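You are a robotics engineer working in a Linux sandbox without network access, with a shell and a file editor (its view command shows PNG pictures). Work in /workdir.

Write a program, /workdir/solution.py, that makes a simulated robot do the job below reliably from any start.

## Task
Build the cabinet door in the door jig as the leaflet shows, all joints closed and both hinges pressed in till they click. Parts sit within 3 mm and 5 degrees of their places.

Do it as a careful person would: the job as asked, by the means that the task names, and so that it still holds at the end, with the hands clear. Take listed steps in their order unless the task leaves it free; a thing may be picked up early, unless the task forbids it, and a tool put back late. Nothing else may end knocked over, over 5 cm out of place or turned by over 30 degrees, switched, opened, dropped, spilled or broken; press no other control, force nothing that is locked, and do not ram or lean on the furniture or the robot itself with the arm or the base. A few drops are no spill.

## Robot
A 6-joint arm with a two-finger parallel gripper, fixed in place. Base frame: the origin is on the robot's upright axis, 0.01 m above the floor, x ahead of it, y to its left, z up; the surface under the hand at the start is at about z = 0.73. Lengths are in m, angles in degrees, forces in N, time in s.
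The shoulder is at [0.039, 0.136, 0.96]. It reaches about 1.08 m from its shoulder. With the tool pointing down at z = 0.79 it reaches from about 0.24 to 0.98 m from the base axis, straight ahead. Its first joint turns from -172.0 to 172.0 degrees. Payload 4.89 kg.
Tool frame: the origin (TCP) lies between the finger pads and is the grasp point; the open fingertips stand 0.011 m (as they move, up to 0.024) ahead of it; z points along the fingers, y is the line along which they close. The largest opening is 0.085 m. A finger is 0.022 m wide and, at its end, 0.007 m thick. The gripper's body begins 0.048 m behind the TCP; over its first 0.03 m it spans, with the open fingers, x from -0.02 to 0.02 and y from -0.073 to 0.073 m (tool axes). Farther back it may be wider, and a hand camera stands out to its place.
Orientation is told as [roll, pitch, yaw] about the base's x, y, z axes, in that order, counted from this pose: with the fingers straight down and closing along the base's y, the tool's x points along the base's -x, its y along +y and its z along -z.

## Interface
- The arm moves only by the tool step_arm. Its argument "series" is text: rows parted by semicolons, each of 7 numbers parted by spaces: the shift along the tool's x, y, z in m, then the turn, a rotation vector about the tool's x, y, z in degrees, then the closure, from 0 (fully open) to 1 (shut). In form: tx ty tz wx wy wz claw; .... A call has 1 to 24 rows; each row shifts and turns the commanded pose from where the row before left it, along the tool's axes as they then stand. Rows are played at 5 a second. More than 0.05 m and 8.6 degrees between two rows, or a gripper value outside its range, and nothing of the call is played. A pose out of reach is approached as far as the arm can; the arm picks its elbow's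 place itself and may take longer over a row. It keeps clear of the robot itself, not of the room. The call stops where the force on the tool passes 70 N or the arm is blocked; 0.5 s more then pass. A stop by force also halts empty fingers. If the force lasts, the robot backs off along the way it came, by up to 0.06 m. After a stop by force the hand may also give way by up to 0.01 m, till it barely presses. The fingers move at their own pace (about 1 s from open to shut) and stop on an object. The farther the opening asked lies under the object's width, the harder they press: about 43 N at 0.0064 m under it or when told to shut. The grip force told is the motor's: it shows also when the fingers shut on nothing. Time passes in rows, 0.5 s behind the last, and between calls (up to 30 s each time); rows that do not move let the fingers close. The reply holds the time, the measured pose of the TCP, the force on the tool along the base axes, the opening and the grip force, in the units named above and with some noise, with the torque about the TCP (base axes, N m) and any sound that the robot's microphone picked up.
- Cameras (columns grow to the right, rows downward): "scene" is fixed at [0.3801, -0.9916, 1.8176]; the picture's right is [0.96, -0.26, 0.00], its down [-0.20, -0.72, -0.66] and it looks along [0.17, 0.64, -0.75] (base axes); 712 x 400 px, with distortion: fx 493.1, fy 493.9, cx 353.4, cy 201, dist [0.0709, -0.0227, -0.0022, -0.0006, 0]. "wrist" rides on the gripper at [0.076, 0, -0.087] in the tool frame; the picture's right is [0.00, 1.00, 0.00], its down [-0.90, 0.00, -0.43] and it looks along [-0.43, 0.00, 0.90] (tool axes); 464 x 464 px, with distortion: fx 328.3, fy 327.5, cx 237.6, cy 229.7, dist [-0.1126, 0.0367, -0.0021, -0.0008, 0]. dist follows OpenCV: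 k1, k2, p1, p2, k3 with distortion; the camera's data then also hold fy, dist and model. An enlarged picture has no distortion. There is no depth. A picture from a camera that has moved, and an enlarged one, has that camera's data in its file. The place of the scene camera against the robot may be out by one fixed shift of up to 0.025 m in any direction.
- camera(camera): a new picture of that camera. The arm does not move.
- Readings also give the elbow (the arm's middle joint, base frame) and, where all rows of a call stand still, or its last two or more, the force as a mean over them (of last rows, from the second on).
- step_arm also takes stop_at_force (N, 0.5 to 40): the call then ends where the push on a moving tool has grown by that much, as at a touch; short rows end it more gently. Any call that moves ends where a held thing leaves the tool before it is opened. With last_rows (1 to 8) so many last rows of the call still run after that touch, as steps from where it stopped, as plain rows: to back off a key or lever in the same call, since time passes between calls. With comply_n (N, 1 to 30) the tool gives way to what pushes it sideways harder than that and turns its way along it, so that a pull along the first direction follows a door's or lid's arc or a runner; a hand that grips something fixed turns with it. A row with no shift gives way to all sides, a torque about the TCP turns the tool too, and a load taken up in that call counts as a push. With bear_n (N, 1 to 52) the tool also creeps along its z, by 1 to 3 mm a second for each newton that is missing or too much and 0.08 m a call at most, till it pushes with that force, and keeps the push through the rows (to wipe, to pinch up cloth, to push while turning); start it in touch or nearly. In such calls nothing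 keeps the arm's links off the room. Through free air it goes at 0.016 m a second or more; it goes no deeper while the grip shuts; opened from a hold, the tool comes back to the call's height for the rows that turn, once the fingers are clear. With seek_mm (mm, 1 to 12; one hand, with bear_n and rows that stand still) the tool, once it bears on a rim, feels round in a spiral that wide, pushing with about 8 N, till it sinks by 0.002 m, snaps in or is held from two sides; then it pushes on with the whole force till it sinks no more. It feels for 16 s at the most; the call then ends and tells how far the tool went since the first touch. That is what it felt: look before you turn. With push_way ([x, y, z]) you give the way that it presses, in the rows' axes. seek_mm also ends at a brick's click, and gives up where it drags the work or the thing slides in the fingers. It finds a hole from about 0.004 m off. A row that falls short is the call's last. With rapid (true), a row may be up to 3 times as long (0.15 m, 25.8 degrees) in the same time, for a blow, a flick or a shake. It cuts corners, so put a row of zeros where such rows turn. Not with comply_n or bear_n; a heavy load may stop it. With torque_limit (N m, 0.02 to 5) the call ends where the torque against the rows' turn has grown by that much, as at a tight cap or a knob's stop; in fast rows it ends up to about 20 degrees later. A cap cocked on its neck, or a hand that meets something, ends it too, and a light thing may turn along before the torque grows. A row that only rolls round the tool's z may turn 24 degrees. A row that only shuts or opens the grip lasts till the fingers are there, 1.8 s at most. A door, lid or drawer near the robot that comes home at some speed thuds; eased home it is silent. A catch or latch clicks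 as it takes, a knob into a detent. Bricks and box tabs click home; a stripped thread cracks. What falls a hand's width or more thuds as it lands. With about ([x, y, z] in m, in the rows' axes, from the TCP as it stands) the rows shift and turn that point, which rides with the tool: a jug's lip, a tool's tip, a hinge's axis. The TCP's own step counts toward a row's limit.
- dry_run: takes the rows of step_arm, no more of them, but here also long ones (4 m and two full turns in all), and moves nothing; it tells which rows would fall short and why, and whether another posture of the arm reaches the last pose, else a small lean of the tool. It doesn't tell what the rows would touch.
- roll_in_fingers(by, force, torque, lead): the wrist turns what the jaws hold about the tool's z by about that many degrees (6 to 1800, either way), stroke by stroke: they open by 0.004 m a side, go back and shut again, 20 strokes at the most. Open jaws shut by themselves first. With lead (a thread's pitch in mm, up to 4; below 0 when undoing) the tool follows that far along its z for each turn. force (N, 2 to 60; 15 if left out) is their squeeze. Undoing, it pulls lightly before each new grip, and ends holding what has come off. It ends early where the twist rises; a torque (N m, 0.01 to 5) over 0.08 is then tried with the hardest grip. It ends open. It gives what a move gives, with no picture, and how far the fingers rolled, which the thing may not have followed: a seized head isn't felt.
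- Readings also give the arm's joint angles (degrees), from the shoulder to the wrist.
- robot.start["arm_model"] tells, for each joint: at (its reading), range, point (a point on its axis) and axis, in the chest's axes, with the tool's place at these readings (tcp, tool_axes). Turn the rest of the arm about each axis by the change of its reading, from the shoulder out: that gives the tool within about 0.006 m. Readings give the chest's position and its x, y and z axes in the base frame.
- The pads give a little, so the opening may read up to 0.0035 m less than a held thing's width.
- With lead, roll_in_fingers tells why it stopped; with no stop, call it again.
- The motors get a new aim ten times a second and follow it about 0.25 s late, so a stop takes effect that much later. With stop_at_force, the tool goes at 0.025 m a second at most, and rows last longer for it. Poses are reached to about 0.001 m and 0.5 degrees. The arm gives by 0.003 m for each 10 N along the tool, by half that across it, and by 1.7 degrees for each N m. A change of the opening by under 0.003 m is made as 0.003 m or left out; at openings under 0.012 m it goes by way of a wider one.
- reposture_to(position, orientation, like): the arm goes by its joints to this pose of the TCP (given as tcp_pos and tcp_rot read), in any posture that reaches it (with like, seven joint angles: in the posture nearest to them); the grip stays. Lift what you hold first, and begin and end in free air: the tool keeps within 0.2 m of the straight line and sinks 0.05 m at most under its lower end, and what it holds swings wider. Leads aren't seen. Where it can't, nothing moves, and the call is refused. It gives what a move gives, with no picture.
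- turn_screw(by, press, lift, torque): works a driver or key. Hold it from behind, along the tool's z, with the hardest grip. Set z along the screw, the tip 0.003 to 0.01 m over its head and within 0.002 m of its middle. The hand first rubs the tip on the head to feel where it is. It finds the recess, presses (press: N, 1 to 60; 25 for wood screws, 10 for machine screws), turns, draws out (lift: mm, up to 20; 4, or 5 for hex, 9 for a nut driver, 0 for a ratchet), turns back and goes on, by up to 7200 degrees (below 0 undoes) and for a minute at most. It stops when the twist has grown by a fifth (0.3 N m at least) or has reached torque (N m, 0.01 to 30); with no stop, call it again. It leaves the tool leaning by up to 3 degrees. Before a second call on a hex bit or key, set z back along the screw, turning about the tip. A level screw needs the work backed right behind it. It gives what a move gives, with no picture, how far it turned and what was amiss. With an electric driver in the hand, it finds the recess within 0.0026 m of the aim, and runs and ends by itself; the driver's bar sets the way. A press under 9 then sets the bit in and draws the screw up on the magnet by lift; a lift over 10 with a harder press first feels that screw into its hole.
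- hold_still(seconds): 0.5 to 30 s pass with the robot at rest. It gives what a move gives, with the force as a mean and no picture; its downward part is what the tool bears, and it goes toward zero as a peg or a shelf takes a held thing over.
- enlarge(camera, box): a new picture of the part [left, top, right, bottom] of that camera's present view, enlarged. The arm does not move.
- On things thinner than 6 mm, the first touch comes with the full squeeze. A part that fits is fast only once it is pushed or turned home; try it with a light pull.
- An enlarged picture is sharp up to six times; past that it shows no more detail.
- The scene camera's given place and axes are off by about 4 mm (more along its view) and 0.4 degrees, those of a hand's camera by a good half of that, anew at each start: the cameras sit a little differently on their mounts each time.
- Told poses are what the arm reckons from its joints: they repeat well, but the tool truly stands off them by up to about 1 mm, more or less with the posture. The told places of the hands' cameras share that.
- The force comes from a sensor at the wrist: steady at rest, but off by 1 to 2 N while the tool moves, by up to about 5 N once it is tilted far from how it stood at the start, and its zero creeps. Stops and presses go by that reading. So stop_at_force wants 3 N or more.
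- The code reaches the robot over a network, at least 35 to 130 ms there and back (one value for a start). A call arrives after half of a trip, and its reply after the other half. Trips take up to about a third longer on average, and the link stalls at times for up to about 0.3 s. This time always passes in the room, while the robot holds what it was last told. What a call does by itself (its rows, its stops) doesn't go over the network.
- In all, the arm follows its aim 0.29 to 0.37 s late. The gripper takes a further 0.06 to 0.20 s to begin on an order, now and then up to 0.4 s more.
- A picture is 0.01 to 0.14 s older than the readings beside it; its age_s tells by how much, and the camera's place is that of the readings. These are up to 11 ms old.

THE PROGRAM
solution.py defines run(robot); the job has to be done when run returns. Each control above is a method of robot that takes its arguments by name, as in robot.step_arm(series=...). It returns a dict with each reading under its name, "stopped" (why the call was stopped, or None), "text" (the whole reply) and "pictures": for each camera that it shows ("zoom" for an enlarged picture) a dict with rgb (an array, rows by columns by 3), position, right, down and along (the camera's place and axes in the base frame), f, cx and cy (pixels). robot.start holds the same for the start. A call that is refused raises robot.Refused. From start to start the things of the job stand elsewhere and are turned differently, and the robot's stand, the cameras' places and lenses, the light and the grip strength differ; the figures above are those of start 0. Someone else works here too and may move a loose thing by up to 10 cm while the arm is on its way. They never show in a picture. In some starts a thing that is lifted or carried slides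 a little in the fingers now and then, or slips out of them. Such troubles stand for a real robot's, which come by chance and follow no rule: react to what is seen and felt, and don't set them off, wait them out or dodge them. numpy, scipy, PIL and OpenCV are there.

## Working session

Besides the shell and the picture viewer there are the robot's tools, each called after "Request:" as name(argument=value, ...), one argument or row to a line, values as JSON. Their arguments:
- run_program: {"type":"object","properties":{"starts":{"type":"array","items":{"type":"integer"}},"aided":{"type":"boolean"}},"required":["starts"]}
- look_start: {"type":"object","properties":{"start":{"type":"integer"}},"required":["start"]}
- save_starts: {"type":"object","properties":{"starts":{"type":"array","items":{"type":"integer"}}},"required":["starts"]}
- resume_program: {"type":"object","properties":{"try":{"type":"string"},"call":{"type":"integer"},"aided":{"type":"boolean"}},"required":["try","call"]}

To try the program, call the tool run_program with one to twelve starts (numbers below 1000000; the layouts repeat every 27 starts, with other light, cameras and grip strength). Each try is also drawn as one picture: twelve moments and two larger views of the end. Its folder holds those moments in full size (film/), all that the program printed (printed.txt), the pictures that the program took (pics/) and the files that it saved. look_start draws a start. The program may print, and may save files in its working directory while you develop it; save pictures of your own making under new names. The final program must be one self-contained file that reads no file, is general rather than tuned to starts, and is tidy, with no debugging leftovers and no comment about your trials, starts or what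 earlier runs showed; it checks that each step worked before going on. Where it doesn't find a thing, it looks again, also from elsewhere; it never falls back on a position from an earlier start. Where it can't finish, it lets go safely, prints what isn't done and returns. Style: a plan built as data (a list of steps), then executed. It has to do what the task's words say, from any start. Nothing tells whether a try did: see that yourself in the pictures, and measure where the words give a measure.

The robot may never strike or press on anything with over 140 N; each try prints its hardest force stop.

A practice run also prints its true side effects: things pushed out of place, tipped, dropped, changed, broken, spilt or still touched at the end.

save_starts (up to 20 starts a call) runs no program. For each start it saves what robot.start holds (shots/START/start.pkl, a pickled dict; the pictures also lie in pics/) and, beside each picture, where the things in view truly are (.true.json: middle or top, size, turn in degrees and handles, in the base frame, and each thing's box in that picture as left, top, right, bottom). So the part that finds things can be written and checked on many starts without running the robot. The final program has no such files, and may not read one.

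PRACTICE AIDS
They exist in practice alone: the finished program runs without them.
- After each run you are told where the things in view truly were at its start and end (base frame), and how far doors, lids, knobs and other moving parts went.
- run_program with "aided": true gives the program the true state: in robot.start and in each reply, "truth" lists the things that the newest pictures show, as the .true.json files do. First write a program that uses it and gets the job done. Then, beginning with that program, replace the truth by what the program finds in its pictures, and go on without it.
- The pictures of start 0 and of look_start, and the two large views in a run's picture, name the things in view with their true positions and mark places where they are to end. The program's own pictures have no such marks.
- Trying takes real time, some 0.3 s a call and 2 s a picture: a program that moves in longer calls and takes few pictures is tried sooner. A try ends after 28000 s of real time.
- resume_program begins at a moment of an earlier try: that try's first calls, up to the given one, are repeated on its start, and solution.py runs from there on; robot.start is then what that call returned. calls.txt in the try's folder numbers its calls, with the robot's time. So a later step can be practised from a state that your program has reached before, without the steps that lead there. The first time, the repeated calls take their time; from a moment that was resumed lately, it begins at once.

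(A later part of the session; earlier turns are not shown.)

```bash
cd /workdir && cat src/a_math.py src/b_shapes.py src/c_parts.py
```

```text
"""Builds the cabinet door of the leaflet upright in the door jig.

Things are found by fitting their edges to pictures of the hand camera. The door's frame has its
origin on the jig's floor, X along the jig (to the right as seen from the hinge side), Y away from
the hinge side and Z up; each part's own frame lies as it does in the finished door.
"""
import functools
import itertools
from collections import namedtuple

import cv2
import numpy as np
from scipy.spatial import ConvexHull
from scipy.spatial.transform import Rotation

MM = 0.001
X, Y, Z = np.eye(3)


class Setback(Exception):
    """A step did not work out, but it may be tried again."""


class GiveUp(Exception):
    """The job cannot be finished."""


# ---------------------------------------------------------------- poses

def pose(rotation=None, place=(0, 0, 0)):
    T = np.eye(4)
    if rotation is not None:
        T[:3, :3] = rotation
    T[:3, 3] = place
    return T


def shift(x=0.0, y=0.0, z=0.0):
    return pose(place=(x, y, z))


def turn(axis, degrees):
    return pose(cv2.Rodrigues(np.radians(degrees) * np.asarray(axis, float))[0])


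def twist(six):
    """The pose for a shift and a rotation vector (radians)."""
    return pose(cv2.Rodrigues(np.array(six[3:], float))[0], six[:3])


def untwist(T):
    return np.r_[T[:3, 3], Rotation.from_matrix(T[:3, :3]).as_rotvec()]


def inv(T):
    return pose(T[:3, :3].T, -T[:3, :3].T @ T[:3, 3])


def apply(T, points):
    return np.asarray(points) @ T[:3, :3].T + T[:3, 3]


def moved(T, vector):
    """T shifted by a vector of the outer frame."""
    return pose(T[:3, :3], T[:3, 3] + vector)


def apart(A, B):
    """Distance (m) and angle (degrees) between two poses."""
    cosine = (np.trace(A[:3, :3].T @ B[:3, :3]) - 1) / 2
    return np.linalg.norm(A[:3, 3] - B[:3, 3]), np.degrees(np.arccos(np.clip(cosine, -1, 1)))


def between(A, B, share):
    return A @ twist(share * untwist(inv(A) @ B))


def line(A, B, step, step_degrees=7.0):
    """Poses from A (left out) to B, at most a step apart."""
    distance, angle = apart(A, B)
    count = max(1, int(np.ceil(max(distance / step, angle / step_degrees) - 1e-6)))
    return [between(A, B, (i + 1) / count) for i in range(count)]


def unit(vector):
    return vector / np.linalg.norm(vector, axis=-1, keepdims=True)


def heading(vector):
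    return np.degrees(np.arctan2(vector[1], vector[0]))


def tool_down(yaw=0.0, pitch=0.0):
    """The tool pointing down, pitched toward its camera's side and then yawed."""
    return turn(Z, yaw) @ turn(Y, pitch + 180)


# ---------------------------------------------------------------- shapes

class Solid:
    """A convex piece, given by its corners in mm."""

    def __init__(self, corners):
        self.corners = np.asarray(corners, float) * MM
        self.hull = ConvexHull(self.corners)
        self.planes = np.unique(self.hull.equations.round(7), axis=0)
        low, high = self.corners.min(0), self.corners.max(0)
        self.middle, self.half = (low + high) / 2, (high - low) / 2

    def edges(self):
        """(end, end, normal, normal) of each edge."""
        hull = self.hull
        for i, neighbours in enumerate(hull.neighbors):
            for k, j in enumerate(neighbours):
                n1, n2 = hull.equations[i, :3], hull.equations[j, :3]
                if i < j and n1 @ n2 < 0.9999:
                    a, b = self.corners[np.delete(hull.simplices[i], k)]
                    yield a, b, n1, n2

    def holds(self, points):
        return (points @ self.planes[:, :3].T + self.planes[:, 3]).max(1) < 1e-6


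def block(x, y, z):
    """A box over three ranges in mm; a single number is a width about zero."""
    spans = [(-s / 2, s / 2) if np.isscalar(s) else s for s in (x, y, z)]
    return Solid(list(itertools.product(*spans)))


def layers(*rectangles):
    """A solid through rectangles, each (x range, y range, z) as for block."""
    corners = []
    for x, y, z in rectangles:
        spans = [(-s / 2, s / 2) if np.isscalar(s) else s for s in (x, y)]
        corners += itertools.product(*spans, [z])
    return Solid(corners)


def ring(x, y, z, diameter, sides=24):
    """Points of a circle about an axis along Y."""
    angles = np.arange(sides) * 2 * np.pi / sides
    return [(x + diameter / 2 * np.cos(a), y, z + diameter / 2 * np.sin(a)) for a in angles]


def hidden_by(planes, eye, points):
    """Which points lie behind the convex solid of these planes, as seen from the eye."""
    at_eye = planes[:, :3] @ eye + planes[:, 3] + 0.15 * MM
    rate = (points - eye) @ planes[:, :3].T
    rate = np.where(np.abs(rate) < 1e-12, 1e-12, rate)
    crossing = -at_eye / rate
    enter = np.where(rate < 0, crossing, 0).max(1)
    leave = np.where(rate > 0, crossing, 1).min(1)
    return np.maximum(enter, 0) < np.minimum(leave, 1)


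class Shape:
    """A rigid thing made of solids, with outlines (polygon, normal) drawn on its faces.

    It keeps points along all edges, each with the edge's direction and the normals of its two faces,
    and points spread over its skin. Twins are the half turns that leave it looking the same.
    """

    def __init__(self, name, colour, solids, outlines=(), twins=(), spacing=4.0):
        self.name, self.colour, self.solids = name, colour, solids
        self.twins = [np.eye(4)] + [turn(axis, 180) for axis in twins]
        self.corners = np.vstack([s.corners for s in solids])
        self.middle = (self.corners.min(0) + self.corners.max(0)) / 2
        self.radius = np.linalg.norm(self.corners - self.middle, axis=1).max()
        edges, skin = [], []
        for solid in solids:
            others = [s for s in solids if s is not solid]
            edges.append(self._edge_points(solid, others, spacing))
            skin.append(self._skin_points(solid, others, 2 * spacing))
        for polygon, normal in outlines:
            ends = np.asarray(polygon, float) * MM
            edges += [self._along(a, b, np.r_[normal, normal, np.zeros(6)], spacing)
                      for a, b in zip(ends, np.roll(ends, 1, 0))]
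        self.points, self.tangents, *rest = np.hsplit(np.vstack(edges), 6)
        self.normals, self.across = np.array(rest[:2]), np.array(rest[2:])
        bend = (self.normals[0] * self.normals[1]).sum(1)
        self.sharp = (bend > 0.99999) | (bend < 0.8)
        self.skin, self.skin_normals = np.hsplit(np.vstack(skin), 2)

    @staticmethod
    def _along(a, b, extra, spacing):
        count = max(1, round(np.linalg.norm(b - a) / (spacing * MM)))
        points = a + np.outer((np.arange(count) + 0.5) / count, b - a)
        return np.c_[points, np.tile(np.r_[unit(b - a), extra], (count, 1))]

    def _edge_points(self, solid, others, spacing):
        """The solid's edge points, less seams against others, each with the ways across its two faces."""
        rows = np.vstack([self._along(a, b, np.r_[n1, n2], spacing) for a, b, n1, n2 in solid.edges()])
        points, _, n1, n2 = np.hsplit(rows, 4)
        keep = np.ones(len(rows), bool)
        for own, other in ((n1, n2), (n2, n1)):
            inward = unit((own * other).sum(1, keepdims=True) * own - other)
            for neighbour in others:
                keep &= ~neighbour.holds(points - 0.2 * MM * inward - 0.02 * MM * own)
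                keep &= ~neighbour.holds(points + 0.2 * MM * inward + 0.02 * MM * own)
            room = -(points @ solid.planes[:, :3].T + solid.planes[:, 3])
            rate = inward @ solid.planes[:, :3].T
            width = np.where(rate > 1e-4, room / np.maximum(rate, 1e-4), 1).min(1, keepdims=True)
            rows = np.c_[rows, inward * width]
        return rows[keep]

    @staticmethod
    def _skin_points(solid, others, spacing):
        triangles = solid.corners[solid.hull.simplices]
        areas = np.linalg.norm(np.cross(triangles[:, 1] - triangles[:, 0], triangles[:, 2] - triangles[:, 0]), axis=1) / 2
        dice = np.random.default_rng(0)
        chosen = dice.choice(len(areas), int(areas.sum() / (spacing * MM) ** 2) + 1, p=areas / areas.sum())
        points = (dice.dirichlet([1.5] * 3, len(chosen))[..., None] * triangles[chosen]).sum(1)
        normals = solid.hull.equations[chosen, :3]
        keep = np.ones(len(points), bool)
        for neighbour in others:
            keep &= ~neighbour.holds(points + 0.1 * MM * normals)
        return np.c_[points, normals][keep]


# ---------------------------------------------------------------- the kit (mm)

PALE, YELLOW, GREEN, GREY = range(4)


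def rectangle(x, y, z):
    return [(x[0], y[0], z), (x[1], y[0], z), (x[1], y[1], z), (x[0], y[1], z)]


def jig_shape():
    solids = [block(440, 90, (-12, 0))]
    for end in (1, -1):
        foot, top = end * np.array([195.8, 213.8]), end * np.array([198.8, 210.8])
        solids.append(layers((foot, 55.8, 0), (foot, 55.8, 25), (top, 55.8, 28)))
        for side in (1, -1):
            run, foot, top = (end * 85, end * 195), side * np.array([9.9, 27.9]), side * np.array([12.9, 24.9])
            solids.append(layers((run, foot, 0), (run, foot, 25), (run, top, 28)))
    return Shape("door jig", YELLOW, solids, [(LABEL, Z)], spacing=6)


def stile_shape(name, groove_side, cups=()):
    outlines = [(rectangle((-186.5, 186.5), (-3.55, 3.55), 25 * groove_side), Z * groove_side)]
    for x in cups:
        outlines += [(ring(x, -9.5, 2.5, 35.4), -Y)] + [(ring(x + d, -9.5, -3.5, 8.8, 10), -Y) for d in (-24, 24)]
    return Shape(name, PALE, [block(390, 19, 50)], outlines, [] if cups else [Z])


def rail_shape(name, width, grooves):
    tenon = width - 18
    core = (-width / 2 if grooves == 1 else -tenon / 2, tenon / 2)
    solids = [block(width, (3.55, 9.5), 144), block(width, (-9.5, -3.55), 144), block(core, 19, 144),
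              layers((tenon - 3, 3.6, -94), (tenon, 6.35, -91.5), (tenon, 6.35, 91.5), (tenon - 3, 3.6, 94))]
    return Shape(name, PALE, solids, twins=[X] if grooves == 1 else [X, Y, Z], spacing=3.5)


def hinge_shape():
    rim = ((12.9, 18.7), (29.6, 3), (30.9, 0.5), (30.9, -11), (29.9, -13), (27.9, -14))
    flange = [(side * x, y, z) for side in (1, -1) for y in (-1.7, 0) for x, z in rim]
    arm = [(side * x, y, z) for side in (1, -1) for y in (-62.6, -11.7)
           for x, z in ((7.5, 1.5), (8.75, 2.7), (8.75, 14.2), (7.5, 15.4))]
    cup = ring(0, 0, 0, 34.6) + ring(0, 8.8, 0, 34.6) + ring(0, 11.3, 0, 30.6)
    dowels = [ring(x, 0, -6, 7.6, 10) + ring(x, 8, -6, 7.6, 10) + ring(x, 10, -6, 5.2, 10) for x in (-24, 24)]
    solids = [Solid(corners) for corners in (arm, flange, cup, *dowels)] + [block(12.5, (-12.5, -1.7), (0.2, 11.2))]
    return Shape("cup hinge", GREY, solids, spacing=2.5)


LABEL = rectangle((-65, 65), (-42, -26), 0)
JIG = jig_shape()
PLAIN_STILE = stile_shape("plain stile", 1)
HINGE_STILE = stile_shape("hinge stile", -1, cups=(-110, 110))
END_RAIL = rail_shape("end rail", 50, grooves=1)
CENTER_RAIL = rail_shape("center rail", 40, grooves=2)
SLAT = Shape("slat", GREEN, [layers((139, 3, -19.75), (139, 6, -18.25), (139, 6, 18.25), (139, 3, 19.75))],
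             twins=[X, Y, Z], spacing=3.5)
HINGE = hinge_shape()
RAIL_BLOCK = Shape("rail block", YELLOW, [block(90, 220, 32)], twins=[Z], spacing=6)
SLAT_BLOCK = Shape("slat block", YELLOW, [block(90, 300, 22)], twins=[Z], spacing=6)
RACK_SLOTS = [shift(0, (36 * i - 126) * MM, 18.75 * MM) for i in range(8)]
SLAT_ROW = Shape("row of slats", GREEN, [Solid(apply(slot, SLAT.corners) / MM) for slot in RACK_SLOTS],
                 twins=[Z], spacing=6)
LEAFLET = Shape("leaflet", GREY, [block(420, 326, 3)], spacing=12)


def laid(shape, rotation, lift=0.0):
    """The pose with this rotation in which the shape's lowest point is at the height lift."""
    return shift(z=lift - apply(rotation, shape.corners)[:, 2].min()) @ rotation


def on_face(normal):
    """A rotation that turns this outward normal down."""
    return pose(Rotation.align_vectors([-Z], [normal])[0].as_matrix())


@functools.lru_cache(maxsize=None)
def resting_poses(shape):
    """The ways in which the shape can lie on a level top."""
    if shape is LEAFLET:
        return [laid(shape, turn(X, 54))]
    if shape is SLAT_ROW:
        return resting_poses(SLAT_BLOCK)
    if shape is HINGE:
        planes = ConvexHull(shape.corners).equations[:, :3]
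        rough = [(0, -0.28, -0.96), Y, (0, -0.05, 1), (0.68, -0.1, 0.72), (-0.68, -0.1, 0.72)]
        faces = [planes[(planes @ normal).argmax()] for normal in rough]
    else:
        faces = {END_RAIL: [Y, X, -X], CENTER_RAIL: [Y, X], SLAT: [-Z, Y], PLAIN_STILE: [-Z, Y, Z],
                 HINGE_STILE: [Y, -Y, -Z, Z]}.get(shape, [-Z])
    return [laid(shape, on_face(normal)) for normal in faces]


@functools.lru_cache(maxsize=None)
def lying_poses(shape):
    """The resting poses, and for small parts also those leaning or lying on other things."""
    poses = list(resting_poses(shape))
    if shape in (END_RAIL, CENTER_RAIL, SLAT):
        flat = on_face(Y)
        long, across = (X, Z) if shape is SLAT else (Z, X)
        poses += [laid(shape, flat, lift * MM) for lift in (12, 19, 30)]
        poses += [laid(shape, flat @ turn(across, angle)) for angle in (5, 10, 16, 23)]
        poses += [laid(shape, flat @ turn(across, angle), 12 * MM) for angle in (7, 15)]
        poses += [laid(shape, flat @ turn(long, angle)) for angle in (18, 36, 60)]
    if shape in (END_RAIL, CENTER_RAIL, SLAT, HINGE):
        poses += [shift(z=11 * MM) @ T for T in resting_poses(shape)]
    return poses


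KIT = {JIG: 1, PLAIN_STILE: 1, HINGE_STILE: 1, END_RAIL: 2, CENTER_RAIL: 1, HINGE: 2,
       SLAT_BLOCK: 1, RAIL_BLOCK: 1, LEAFLET: 1}
```

```bash
cd /workdir && cat src/d_arm.py src/e_eye.py src/f_find.py
```

```text
# ---------------------------------------------------------------- the arm

OPEN = 0.0851
CAMERA = shift(0.0754, 0.0003, -0.0862) @ turn(Y, -25.5) @ turn(Z, 90)


def finger_reach(gap):
    """How far the fingertips stand ahead of the TCP at this opening."""
    return min(0.0243, np.sqrt(0.0571 ** 2 - (gap / 2 - 0.005) ** 2) - 0.032)


@functools.lru_cache(maxsize=None)
def hand_solids(gap_mm):
    """The hand in the tool frame: two pads, then the rest of the fingers, the body and the camera."""
    half, tip = gap_mm / 2, finger_reach(gap_mm * MM) / MM
    finger = [(22, (half, half + 7.5), (tip - 37.5, tip)),
              (15, (half + 7, half + 13.5), (tip - 41, tip - 6)),
              (28, (half + 1, half + 18), (tip - 58, tip - 38)),
              (28, (half + 15, half + 32), (tip - 62, tip - 44)),
              (39, (half * 0.5, half * 0.55 + 51), (tip - 80, tip - 56))]
    solids = [block(x, np.sort(np.multiply(y, side)), z) for x, y, z in finger for side in (1, -1)]
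    return solids + [block(39, 130 + gap_mm * 0.2, (-95, -48)), block(75, 75, (-196, -99)),
                     block((-53, -30), 36, (-123, -83)), block((38, 72), 10, (-127, -102)),
                     block((66, 98), 25, (-115, -82))]


class Kinematics:
    """Joint angles (degrees) against tool poses, elbow up and wrist not flipped."""

    def __init__(self, start):
        model = start["arm_model"]
        point, axis = np.array(model["point"]), np.array(model["axis"])
        sideways = axis[1]

        def length(a, b):
            return np.linalg.norm(np.cross(point[b] - point[a], sideways))

        self.shoulder = point[0] + start["chest position"]
        self.upper, self.fore = length(1, 3), length(3, 4)
        self.wrist = (point[5] - point[6]) @ axis[5]
        self.offset = (point[6] - point[0]) @ sideways
        self.hand = (model["tcp"] - point[5]) @ axis[6]
        self.low, self.high = np.delete(np.array(model["range"]), 2, 0).T + [[4], [-4]]
        self.low[2], self.high[2] = 14, 150
        self.low[3], self.high[3] = 15, 250
        self.low[4], self.high[4] = 22, 158

    def angles(self, T, slack=0):
        """The joint angles for a tool pose, or None where it is out of easy reach."""
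        w = T[:3, 3] - self.hand * T[:3, 2] - self.shoulder
        span = np.hypot(w[0], w[1])
        if span < 0.22:
            return None
        base = heading(w) - np.degrees(np.arcsin(self.offset / span))
        M = turn(Z, -base)[:3, :3] @ T[:3, :3] * [-1, 1, -1]
        lean, swing, roll = np.arctan2(M[0, 2], M[2, 2]), -np.arcsin(np.clip(M[1, 2], -1, 1)), np.arctan2(M[1, 0], M[1, 1])
        out = np.sqrt(span ** 2 - self.offset ** 2) - self.wrist * np.cos(lean)
        up = w[2] + self.wrist * np.sin(lean)
        cosine = (out ** 2 + up ** 2 - self.upper ** 2 - self.fore ** 2) / (2 * self.upper * self.fore)
        if abs(cosine) > 1:
            return None
        elbow = np.arccos(cosine)
        lift = np.arctan2(out, up) - np.arctan2(self.fore * np.sin(elbow), self.upper + self.fore * cosine)
        q = np.r_[base, np.degrees([lift, elbow, lift + elbow - lean, np.pi / 2 - swing, -roll])]
        return q if np.all(q >= self.low - slack) and np.all(q <= self.high + slack) else None

    def frames(self, q):
        """The frames of the shoulder, the elbow, the first and the last wrist joint, and the tool."""
        shoulder = moved(turn(Z, q[0]) @ turn(Y, q[1]), self.shoulder)
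        elbow = shoulder @ shift(z=self.upper) @ turn(Y, q[2])
        first = elbow @ shift(z=self.fore) @ turn(Y, -q[3])
        last = first @ shift(self.wrist, self.offset) @ turn(X, 90 - q[4])
        return shoulder, elbow, first, last, last @ shift(z=-self.hand) @ tool_down(-q[5])

    def tool(self, q):
        return self.frames(q)[-1]

    def balls(self, q):
        """Middles and radii of balls that cover the arm's links."""
        _, elbow, first, last, _ = self.frames(q)
        middles = [apply(elbow, [(0, y, 0) for y in (0, 0.07, 0.14)]),
                   apply(elbow, [(0, 0.007, z) for z in np.linspace(0.06, self.fore, 8)]),
                   apply(first, [(0, -0.015, 0), (0, 0.07, 0), (-0.015, self.offset, 0), (0.05, self.offset, 0)]),
                   apply(last, [(0, 0, 0.015), (0, 0, -0.04)])]
        return np.vstack(middles), np.r_[[0.07] * 3, [0.052] * 14]


class Arm:
    """Plays tool poses as rows and keeps track of the commanded pose."""

    def __init__(self, robot):
        self.robot = robot
        self.kinematics = Kinematics(robot.start)
        self.reading = robot.start
        self.aim = self.at
        self.opening = self.gap
        self.heard = ""

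    @property
    def at(self):
        rotation = Rotation.from_euler("xyz", self.reading["tcp_rot"], degrees=True).as_matrix()
        return pose(rotation * [-1, 1, -1], self.reading["tcp_pos"])

    @property
    def gap(self):
        return self.reading["finger_gap"]

    @property
    def force(self):
        return np.array(self.reading["ft_force"])

    @property
    def angles(self):
        return np.delete(self.reading["joint angles"], 2)

    def play(self, poses, rest=0, **options):
        """Go through the poses, one a row, then rest for some rows. True if nothing stopped the arm."""
        poses = list(poses) + [poses[-1]] * rest
        closure = np.clip(1 - self.opening / OPEN, 0, 1)
        for first in range(0, len(poses), 24):
            rows, way = [], [self.aim]
            for T in poses[first:first + 24]:
                step = untwist(inv(way[-1]) @ T)
                move, spin = step[:3].round(4), np.degrees(step[3:]).round(1)
                rows.append(" ".join(f"{v:.4f}" for v in (*move, *spin, closure)))
                way.append(way[-1] @ twist(np.r_[move, np.radians(spin)]))
            self.reading = self.robot.step_arm(series="; ".join(rows), **options)
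            self.heard += self.reading["text"]
            self.aim = way[-1]
            halted = bool(self.reading["stopped"]) or "out of reach" in self.reading["text"]
            if halted:
                self.aim = self._nearest(way)
            distance, angle = apart(self.aim, self.at)
            give = np.linalg.norm(self.force) / 10
            if distance > (2.5 + 4 * give) * MM or angle > 1.2 + give:
                self.aim = self.at
            if halted:
                return False
        return True

    def _nearest(self, way):
        here = self.at
        fine = [way[0]] + [T for a, b in zip(way, way[1:]) for T in line(a, b, 0.3 * MM, 0.2)]
        return min(fine, key=lambda T: np.dot(apart(T, here), (1, MM)))

    def go(self, T, step=0.04, rest=0, **options):
        return self.play(line(self.aim, T, step), rest, **options)

    def wait(self, rows=2):
        self.play([self.aim] * rows)

    def set_opening(self, gap):
        self.opening = gap
        self.wait(2)

    def settle(self, T, points, weights=(1, 1, 0.4), tolerance=0.3 * MM):
        """Bring these points of the tool frame exactly where pose T puts them.

        The arm drops very small changes of its aim, so each try comes in from a step aside on all axes.
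        """
        correction = np.zeros(6)
        for attempt in range(7):
            aim = T @ twist(correction)
            aside = moved(pose(turn(np.ones(3), 1.2)[:3, :3] @ aim[:3, :3], aim[:3, 3]), np.array([-2.5, 2.5, 3]) * MM)
            self.play(line(self.aim, aside, 0.02) + [aside, aim], rest=3)
            miss = np.linalg.norm((apply(self.at, points) - apply(T, points)) * weights, axis=1).max()
            if miss < tolerance * (1 + attempt / 5):
                return
            correction += 0.5 * untwist(inv(self.at) @ T)


# ---------------------------------------------------------------- seeing

class Thing:
    """A shape at a pose: in the base frame, or in the tool frame while it is held."""

    def __init__(self, shape, place):
        self.shape, self.pose = shape, place
        self.held = False
        self.seat = None

    @property
    def middle(self):
        return apply(self.pose, self.shape.middle)


def sample(image, pixels):
    """The image at these (column, row) places; they come as a table of two dimensions."""
    return cv2.remap(image, pixels.astype(np.float32), None, cv2.INTER_LINEAR, borderMode=cv2.BORDER_REPLICATE)


def ramp(values, start, end):
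    return np.clip((values - start) / (end - start), 0, 1)


def spread(millimetres, degrees):
    """Six standard deviations of a pose; each argument is one number or one for each axis."""
    return np.r_[np.broadcast_to(millimetres, 3) * MM, np.radians(np.broadcast_to(degrees, 3))]


class View:
    """An undistorted picture of the hand camera. Views of one stand were taken without moving."""

    def __init__(self, picture, gap, stand):
        self.rgb, self.f, self.stand = picture["rgb"], picture["f"], stand
        self.centre = np.array([picture["cx"], picture["cy"]]) - 0.5
        axes = np.c_[picture["right"], picture["down"], picture["along"]]
        self.told = pose(Rotation.from_matrix(axes).as_matrix(), picture["position"])
        self.tool = self.told @ inv(CAMERA)
        covered = np.zeros(self.rgb.shape[:2], np.uint8)
        for solid in hand_solids(round(gap / MM))[:11]:
            corners = apply(inv(CAMERA), solid.corners)
            corners[:, 2] = np.maximum(corners[:, 2], 0.01)
            cv2.fillConvexPoly(covered, cv2.convexHull(self.project(corners).astype(np.int32)), 1)
        near = cv2.distanceTransform(1 - covered, cv2.DIST_L2, 3) < self.f * 0.07
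        dark = cv2.blur(self.rgb.max(2), (3, 3)) < 62
        covered = cv2.distanceTransform((~(near & dark) & (covered == 0)).astype(np.uint8), cv2.DIST_L2, 3)
        self.clear = np.pad(covered[3:-3, 3:-3] > 3 + self.f * 0.008, 3)

    def develop(self, bench):
        """Work out tones for edges and the share of each colour, against the bench's colour."""
        rgb = self.rgb.astype(np.float32)
        red, green, blue = cv2.split(np.log((cv2.GaussianBlur(rgb, (0, 0), 0.9) + 8) / np.float32(bench + 8)))
        light = cv2.GaussianBlur(rgb.mean(2), (0, 0), 0.6) / np.float32(bench.mean())
        cool, leafy = blue - red, green - (red + blue) / 2
        lit = ramp(light, 0.1, 0.7)
        self.tones = cv2.merge([light, 1.5 * cool * lit, 3 * leafy * lit])
        plain = ramp(leafy, 0.04, 0.015)
        self.colours = cv2.merge([ramp(cool, 0.07, 0.13) * ramp(cool, 0.31, 0.25) * plain * lit,
                                  ramp(cool, 0.13, 0.08) * ramp(light, 0.98, 1.18) * plain,
                                  ramp(leafy, 0.03, 0.065) * ramp(light, 0.1, 0.3),
                                  ramp(cool, 0.18, 0.26) * plain * lit])

    def project(self, points):
        return self.f * points[..., :2] / np.maximum(points[..., 2:], 1e-3) + self.centre

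    def shows(self, pixels):
        columns, rows = np.clip(pixels.round(), 0, len(self.clear) - 1).astype(int).T
        return self.clear[rows, columns]


class Eye:
    """Fits things to views. It also learns how the camera truly sits on its mount."""

    def __init__(self):
        self.mount = np.eye(4)

    def camera(self, view):
        return view.told @ self.mount

    def relative(self, view, thing):
        """The thing's pose in the camera's frame."""
        return inv(self.camera(view)) @ (view.tool @ thing.pose if thing.held else thing.pose)

    def unhidden(self, view, thing, points, scene):
        """Which of the thing's points are in the picture and behind nothing."""
        local = apply(self.relative(view, thing), points)
        seen = view.shows(view.project(local)) & (local[:, 2] > 0.03)
        toward = unit(local.mean(0)) if len(local) else Z
        for other in {thing, *scene}:
            T = self.relative(view, other)
            middle = apply(T, other.shape.middle)
            if not seen.any() or np.linalg.norm(np.cross(middle, toward)) > other.shape.radius + 1.5 * thing.shape.radius:
                continue
            back = inv(T)
            for solid in other.shape.solids:
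                seen[seen] = ~hidden_by(solid.planes, back[:3, 3], apply(back, local[seen]))
        return seen

    def visible_edges(self, view, thing, scene):
        """Indices of the edge points that the view shows clearly."""
        shape, T = thing.shape, self.relative(view, thing)
        rays = inv(T)[:3, 3] - shape.points
        facing = (shape.normals * rays).sum(2) > 0
        outline = facing[0] != facing[1]
        sideways = unit(np.cross(rays, shape.tangents))
        widths = np.abs((shape.across * sideways).sum(2)) * view.f / np.linalg.norm(rays, axis=1)
        crowded = (facing & (widths > 0.7) & (widths < 2.5)).any(0)
        level = np.abs((unit(rays) * shape.tangents).sum(1)) < 0.95
        chosen = np.flatnonzero((outline | (facing[0] & shape.sharp)) & level & ~crowded)
        return chosen[self.unhidden(view, thing, shape.points[chosen], scene)]

    @staticmethod
    def match(view, shape, T, chosen, reach):
        """Search across the edges, reach metres to each side, for the picture's own edges.

        Returns the points in the camera's frame, the search directions, the offsets found and the
        reach in pixels, and the contrast found.
        """
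        local = apply(T, shape.points[chosen])
        pixels = view.project(local)
        along = unit(view.project(local + 1e-4 * shape.tangents[chosen] @ T[:3, :3].T) - pixels)
        normal = along[:, ::-1] * [1, -1]
        window = np.clip(reach * view.f / np.median(local[:, 2]), 1.5, 45)
        steps = np.arange(-int(window) - 3, int(window) + 4)
        lines = pixels[:, None] + steps[:, None] * normal[:, None]
        profile = sum(sample(view.tones, lines + side * along[:, None]) for side in (-1.3, 0, 1.3)) / 3
        slope = np.linalg.norm(profile[:, 2:] - profile[:, :-2], axis=2)
        before, here, after = slope[:, :-2], slope[:, 1:-1], slope[:, 2:]
        offsets = steps[2:-2] + np.clip((after - before) / np.maximum(2 * (2 * here - before - after), 1e-6), -0.5, 0.5)
        contrast = here / (profile[:, 2:-2, 0] + 0.25)
        merit = np.sqrt(np.minimum(contrast, 0.3)) * np.exp(-0.7 * (offsets / window) ** 2)
        merit *= (here >= before) & (here > after) & (np.abs(offsets) <= window)
        best = np.arange(len(merit)), merit.argmax(1)
        return local, normal, offsets[best], window, contrast[best] * (merit[best] > 0)

    def fit(self, things, views, scene, reaches, leeway=None, learn_mount=False):
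        """Move the things till their edges lie on those in the views, searching by reaches (mm) in turn.

        Each stand of the arm may be off a little, and each thing by its leeway (see spread).
        """
        leeway = leeway or {}
        stands = sorted({view.stand for view in views})
        deviations = np.r_[np.ravel([leeway.get(thing, spread(10, 6)) for thing in things]),
                           np.tile(spread(0.25, 0.04), len(stands)),
                           spread(2.5, 0.3) if learn_mount else spread(1e-4, 1e-5)]
        gone = np.zeros((len(deviations) // 6, 6))
        for round_, reach in enumerate(reaches):
            if round_ % 3 == 0:
                pairs = [(i, view, self.visible_edges(view, thing, [*scene, *things]))
                         for i, thing in enumerate(things) for view in views]
            matrix, pull = np.diag(deviations ** -2), -gone.ravel() / deviations ** 2
            for i, view, chosen in pairs:
                if len(chosen) < 4:
                    continue
                thing, k = things[i], len(things) + stands.index(view.stand)
                T = self.relative(view, thing) if thing.held else twist(-gone[k]) @ self.relative(view, thing)
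                local, normal, offsets, window, contrast = self.match(view, thing.shape, T, chosen, reach * MM)
                scale = view.f / local[:, 2]
                rate = np.c_[normal, -(normal * local[:, :2]).sum(1) / local[:, 2]] * scale[:, None]
                own = rate @ T[:3, :3]
                by_camera = -np.c_[rate, np.cross(local, rate)]
                jacobian = np.c_[own, np.cross(thing.shape.points[chosen], own), by_camera * (not thing.held), by_camera]
                weights = ramp(contrast, 0.015, 0.08) / (1 + (offsets / (0.4 * window)) ** 2) ** 1.5
                weights *= min(1, 60 / max(weights.sum(), 1)) / (0.3 ** 2 + (0.15 * MM * scale) ** 2 + (0.1 * window) ** 2)
                columns = (6 * np.array([i, k, len(gone) - 1])[:, None] + np.arange(6)).ravel()
                matrix[np.ix_(columns, columns)] += jacobian.T @ (jacobian * weights[:, None])
                pull[columns] += jacobian.T @ (weights * offsets)
            change = np.linalg.solve(matrix, pull).reshape(-1, 6)
            gone += change
            for thing, step in zip(things, change):
                thing.pose = thing.pose @ twist(step)
            if learn_mount:
                self.mount = self.mount @ twist(change[-1])

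    def support(self, thing, views, scene, among=None):
        """For each view, how many of the thing's visible edge points lie on an edge, and of how many."""
        counts = []
        for view in views:
            chosen = self.visible_edges(view, thing, scene)
            chosen = chosen if among is None else chosen[among[chosen]]
            hits = 0
            if len(chosen):
                *_, offsets, window, contrast = self.match(view, thing.shape, self.relative(view, thing), chosen, 0.9 * MM)
                hits = (ramp(contrast, 0.02, 0.07) * ramp(np.abs(offsets) / window, 1, 0.5)).sum()
            counts.append((hits, len(chosen)))
        return np.array(counts).reshape(-1, 2)

    def likeness(self, thing, views, scene):
        """From 0 to 1: how well edges and colour in the views bear the thing out."""
        hits, total = self.support(thing, views, scene).sum(0)
        shape, shares = thing.shape, [np.zeros(2)]
        for view in views:
            T = self.relative(view, thing)
            points = shape.skin[(unit(inv(T)[:3, 3] - shape.skin) * shape.skin_normals).sum(1) > 0.45]
            points = points[self.unhidden(view, thing, points, scene)]
            if len(points):
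                shares.append(sample(view.colours, view.project(apply(T, points))[None])[0, :, shape.colour])
        enough = 0.3 if shape.colour == GREY else 0.6
        return hits / (total + 8) * ramp(np.concatenate(shares).mean(), 0.05, enough)


class Evidence:
    """Edges and colours of several views, gathered in level layers over a patch of the bench."""

    CELL, LAYER, DIRECTIONS = 2.5 * MM, 6 * MM, 12

    def __init__(self, eye, views, low, high, level, depth=13):
        self.low, self.level = np.asarray(low, float), level
        self.size = np.ceil((np.asarray(high) - low) / self.CELL).astype(int)
        self.layers = np.array([self._layer(eye, views, level + i * self.LAYER) for i in range(depth)])

    def _layer(self, eye, views, height):
        total = np.zeros((self.size[1], self.size[0], 7), np.float32)
        for view in views:
            T = inv(eye.camera(view)) @ shift(*self.low, height)
            lens = np.array([[view.f, 0, view.centre[0]], [0, view.f, view.centre[1]], [0, 0, 1]])
            mapping = lens @ (T[:3, [0, 1, 3]] * [self.CELL, self.CELL, 1])
            tones, colours, clear = (cv2.warpPerspective(image, mapping, tuple(self.size), flags=cv2.INTER_LINEAR | cv2.WARP_INVERSE_MAP)
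                                     for image in (view.tones, view.colours, view.clear.astype(np.float32)))
            dx, dy = cv2.Sobel(tones, -1, 1, 0, scale=0.25), cv2.Sobel(tones, -1, 0, 1, scale=0.25)
            ones = np.ones((1, 3), np.float32)
            cosine, sine = cv2.transform(dx * dx - dy * dy, ones), cv2.transform(2 * dx * dy, ones)
            strength = cv2.magnitude(cosine, sine) + 0.09 ** 2
            clear = cv2.erode(clear, None)
            total += cv2.merge([cosine / strength, sine / strength, colours, np.ones_like(clear)]) * clear[..., None]
        cosine, sine, *colours, _ = cv2.split(total / (total[..., 6:] + 0.3))
        angles = 2 * np.pi * np.arange(self.DIRECTIONS, dtype=np.float32) / self.DIRECTIONS
        edges = [cosine * np.cos(a) + sine * np.sin(a) for a in angles]
        edges = [(edge + cv2.dilate(edge, None)) / 2 for edge in edges]
        return (np.clip(edges + colours, 0, 1) * 255).astype(np.uint8)

    def erase(self, thing):
        """Take out the colour that a found thing accounts for."""
        mask = np.ones(self.layers.shape[2:], np.uint8)
        for solid in thing.shape.solids:
            cells = (apply(thing.pose, solid.corners)[:, :2] - self.low) / self.CELL
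            cv2.fillConvexPoly(mask, cv2.convexHull(cells.round().astype(np.int32)), 0)
        self.layers[:, self.DIRECTIONS + thing.shape.colour] *= mask

    def _pattern(self, shape, posture):
        """Edge points, their directions and skin points of the shape as seen from above."""
        eye = apply(inv(posture), 10 * Z)
        top = len(self.layers) - 0.5

        def in_sight(points, wanted, count):
            wanted &= apply(posture, points)[:, 2] < top * self.LAYER
            for solid in shape.solids:
                wanted &= ~hidden_by(solid.planes, eye, points)
            chosen = np.flatnonzero(wanted)
            return chosen[np.linspace(0, len(chosen) - 1, min(count, len(chosen))).astype(int)]

        up = posture[2, :3]
        facing = shape.normals @ up > 0.05
        flat = np.abs(shape.tangents @ up) < 0.6
        edges = in_sight(shape.points, ((facing[0] != facing[1]) | (facing[0] & shape.sharp)) & flat, 72)
        skin = in_sight(shape.skin, shape.skin_normals @ up > 0.5, 24)
        tangents = shape.tangents[edges] @ posture[:3, :3].T
        return apply(posture, shape.points[edges]), heading(tangents.T) + 90, apply(posture, shape.skin[skin])

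    def _mean(self, points, channel, cells):
        """For each cell, the mean evidence at these points about it."""
        _, channels, rows, columns = self.layers.shape
        x, y, layer = (points / [self.CELL, self.CELL, self.LAYER]).round().astype(int).T
        offsets = ((layer * channels + channel) * rows + y) * columns + x
        return self.layers.ravel().take(offsets[:, None] + cells, mode="clip").mean(0) / 255

    def guesses(self, shape, count, postures=None, yaws=(0, 360)):
        """The likeliest poses of the shape, well apart from each other."""
        columns, colour = self.size[0], self.DIRECTIONS + shape.colour
        found = []
        for posture in postures or lying_poses(shape):
            edges, normals, skin = self._pattern(shape, posture)
            anchor = skin[np.linalg.norm(skin - skin.mean(0), axis=1).argmin()]
            coloured = (self.layers[round(anchor[2] / self.LAYER), colour] > 100).astype(np.uint8)
            cells = np.flatnonzero(cv2.dilate(coloured, None, iterations=12))
            cells = cells[(cells // columns + cells % columns) % 2 == 0]
            for yaw in np.arange(*yaws, min(7, np.degrees(2 * self.CELL / shape.radius))):
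                T = turn(Z, yaw) @ shift(-anchor[0], -anchor[1])
                turned_edges, turned_skin = apply(T, edges), apply(T, skin)
                direction = ((normals + yaw) / 180 * self.DIRECTIONS).round().astype(int) % self.DIRECTIONS
                likely = cells[self._mean(turned_skin[::3], colour, cells) > 0.2]
                likely = likely[np.argsort(-self._mean(turned_edges[::4], direction[::4], likely))[:300]]
                scores = self._mean(turned_edges, direction, likely) * np.sqrt(self._mean(turned_skin, colour, likely))
                for i in np.argsort(-scores)[:6]:
                    place = self.low + np.array([likely[i] % columns, likely[i] // columns]) * self.CELL
                    found.append((scores[i], shift(*place, self.level) @ T @ posture))
        kept = []
        for _, T in sorted(found, key=lambda item: -item[0])[:1200]:
            rivals = [other for other in kept if np.linalg.norm(apply(T, shape.middle) - apply(other, shape.middle)) < 0.03]
            if len(kept) < count and len(rivals) < 4 and all(mismatch(shape, T, other) > 10 * MM for other in rivals):
                kept.append(T)
        return kept


def mismatch(shape, A, B):
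    """How far the shape's corners lie apart between two poses, twins counting as the same."""
    return min(np.linalg.norm(apply(A @ twin, shape.corners) - apply(B, shape.corners), axis=1).max()
               for twin in shape.twins)
```

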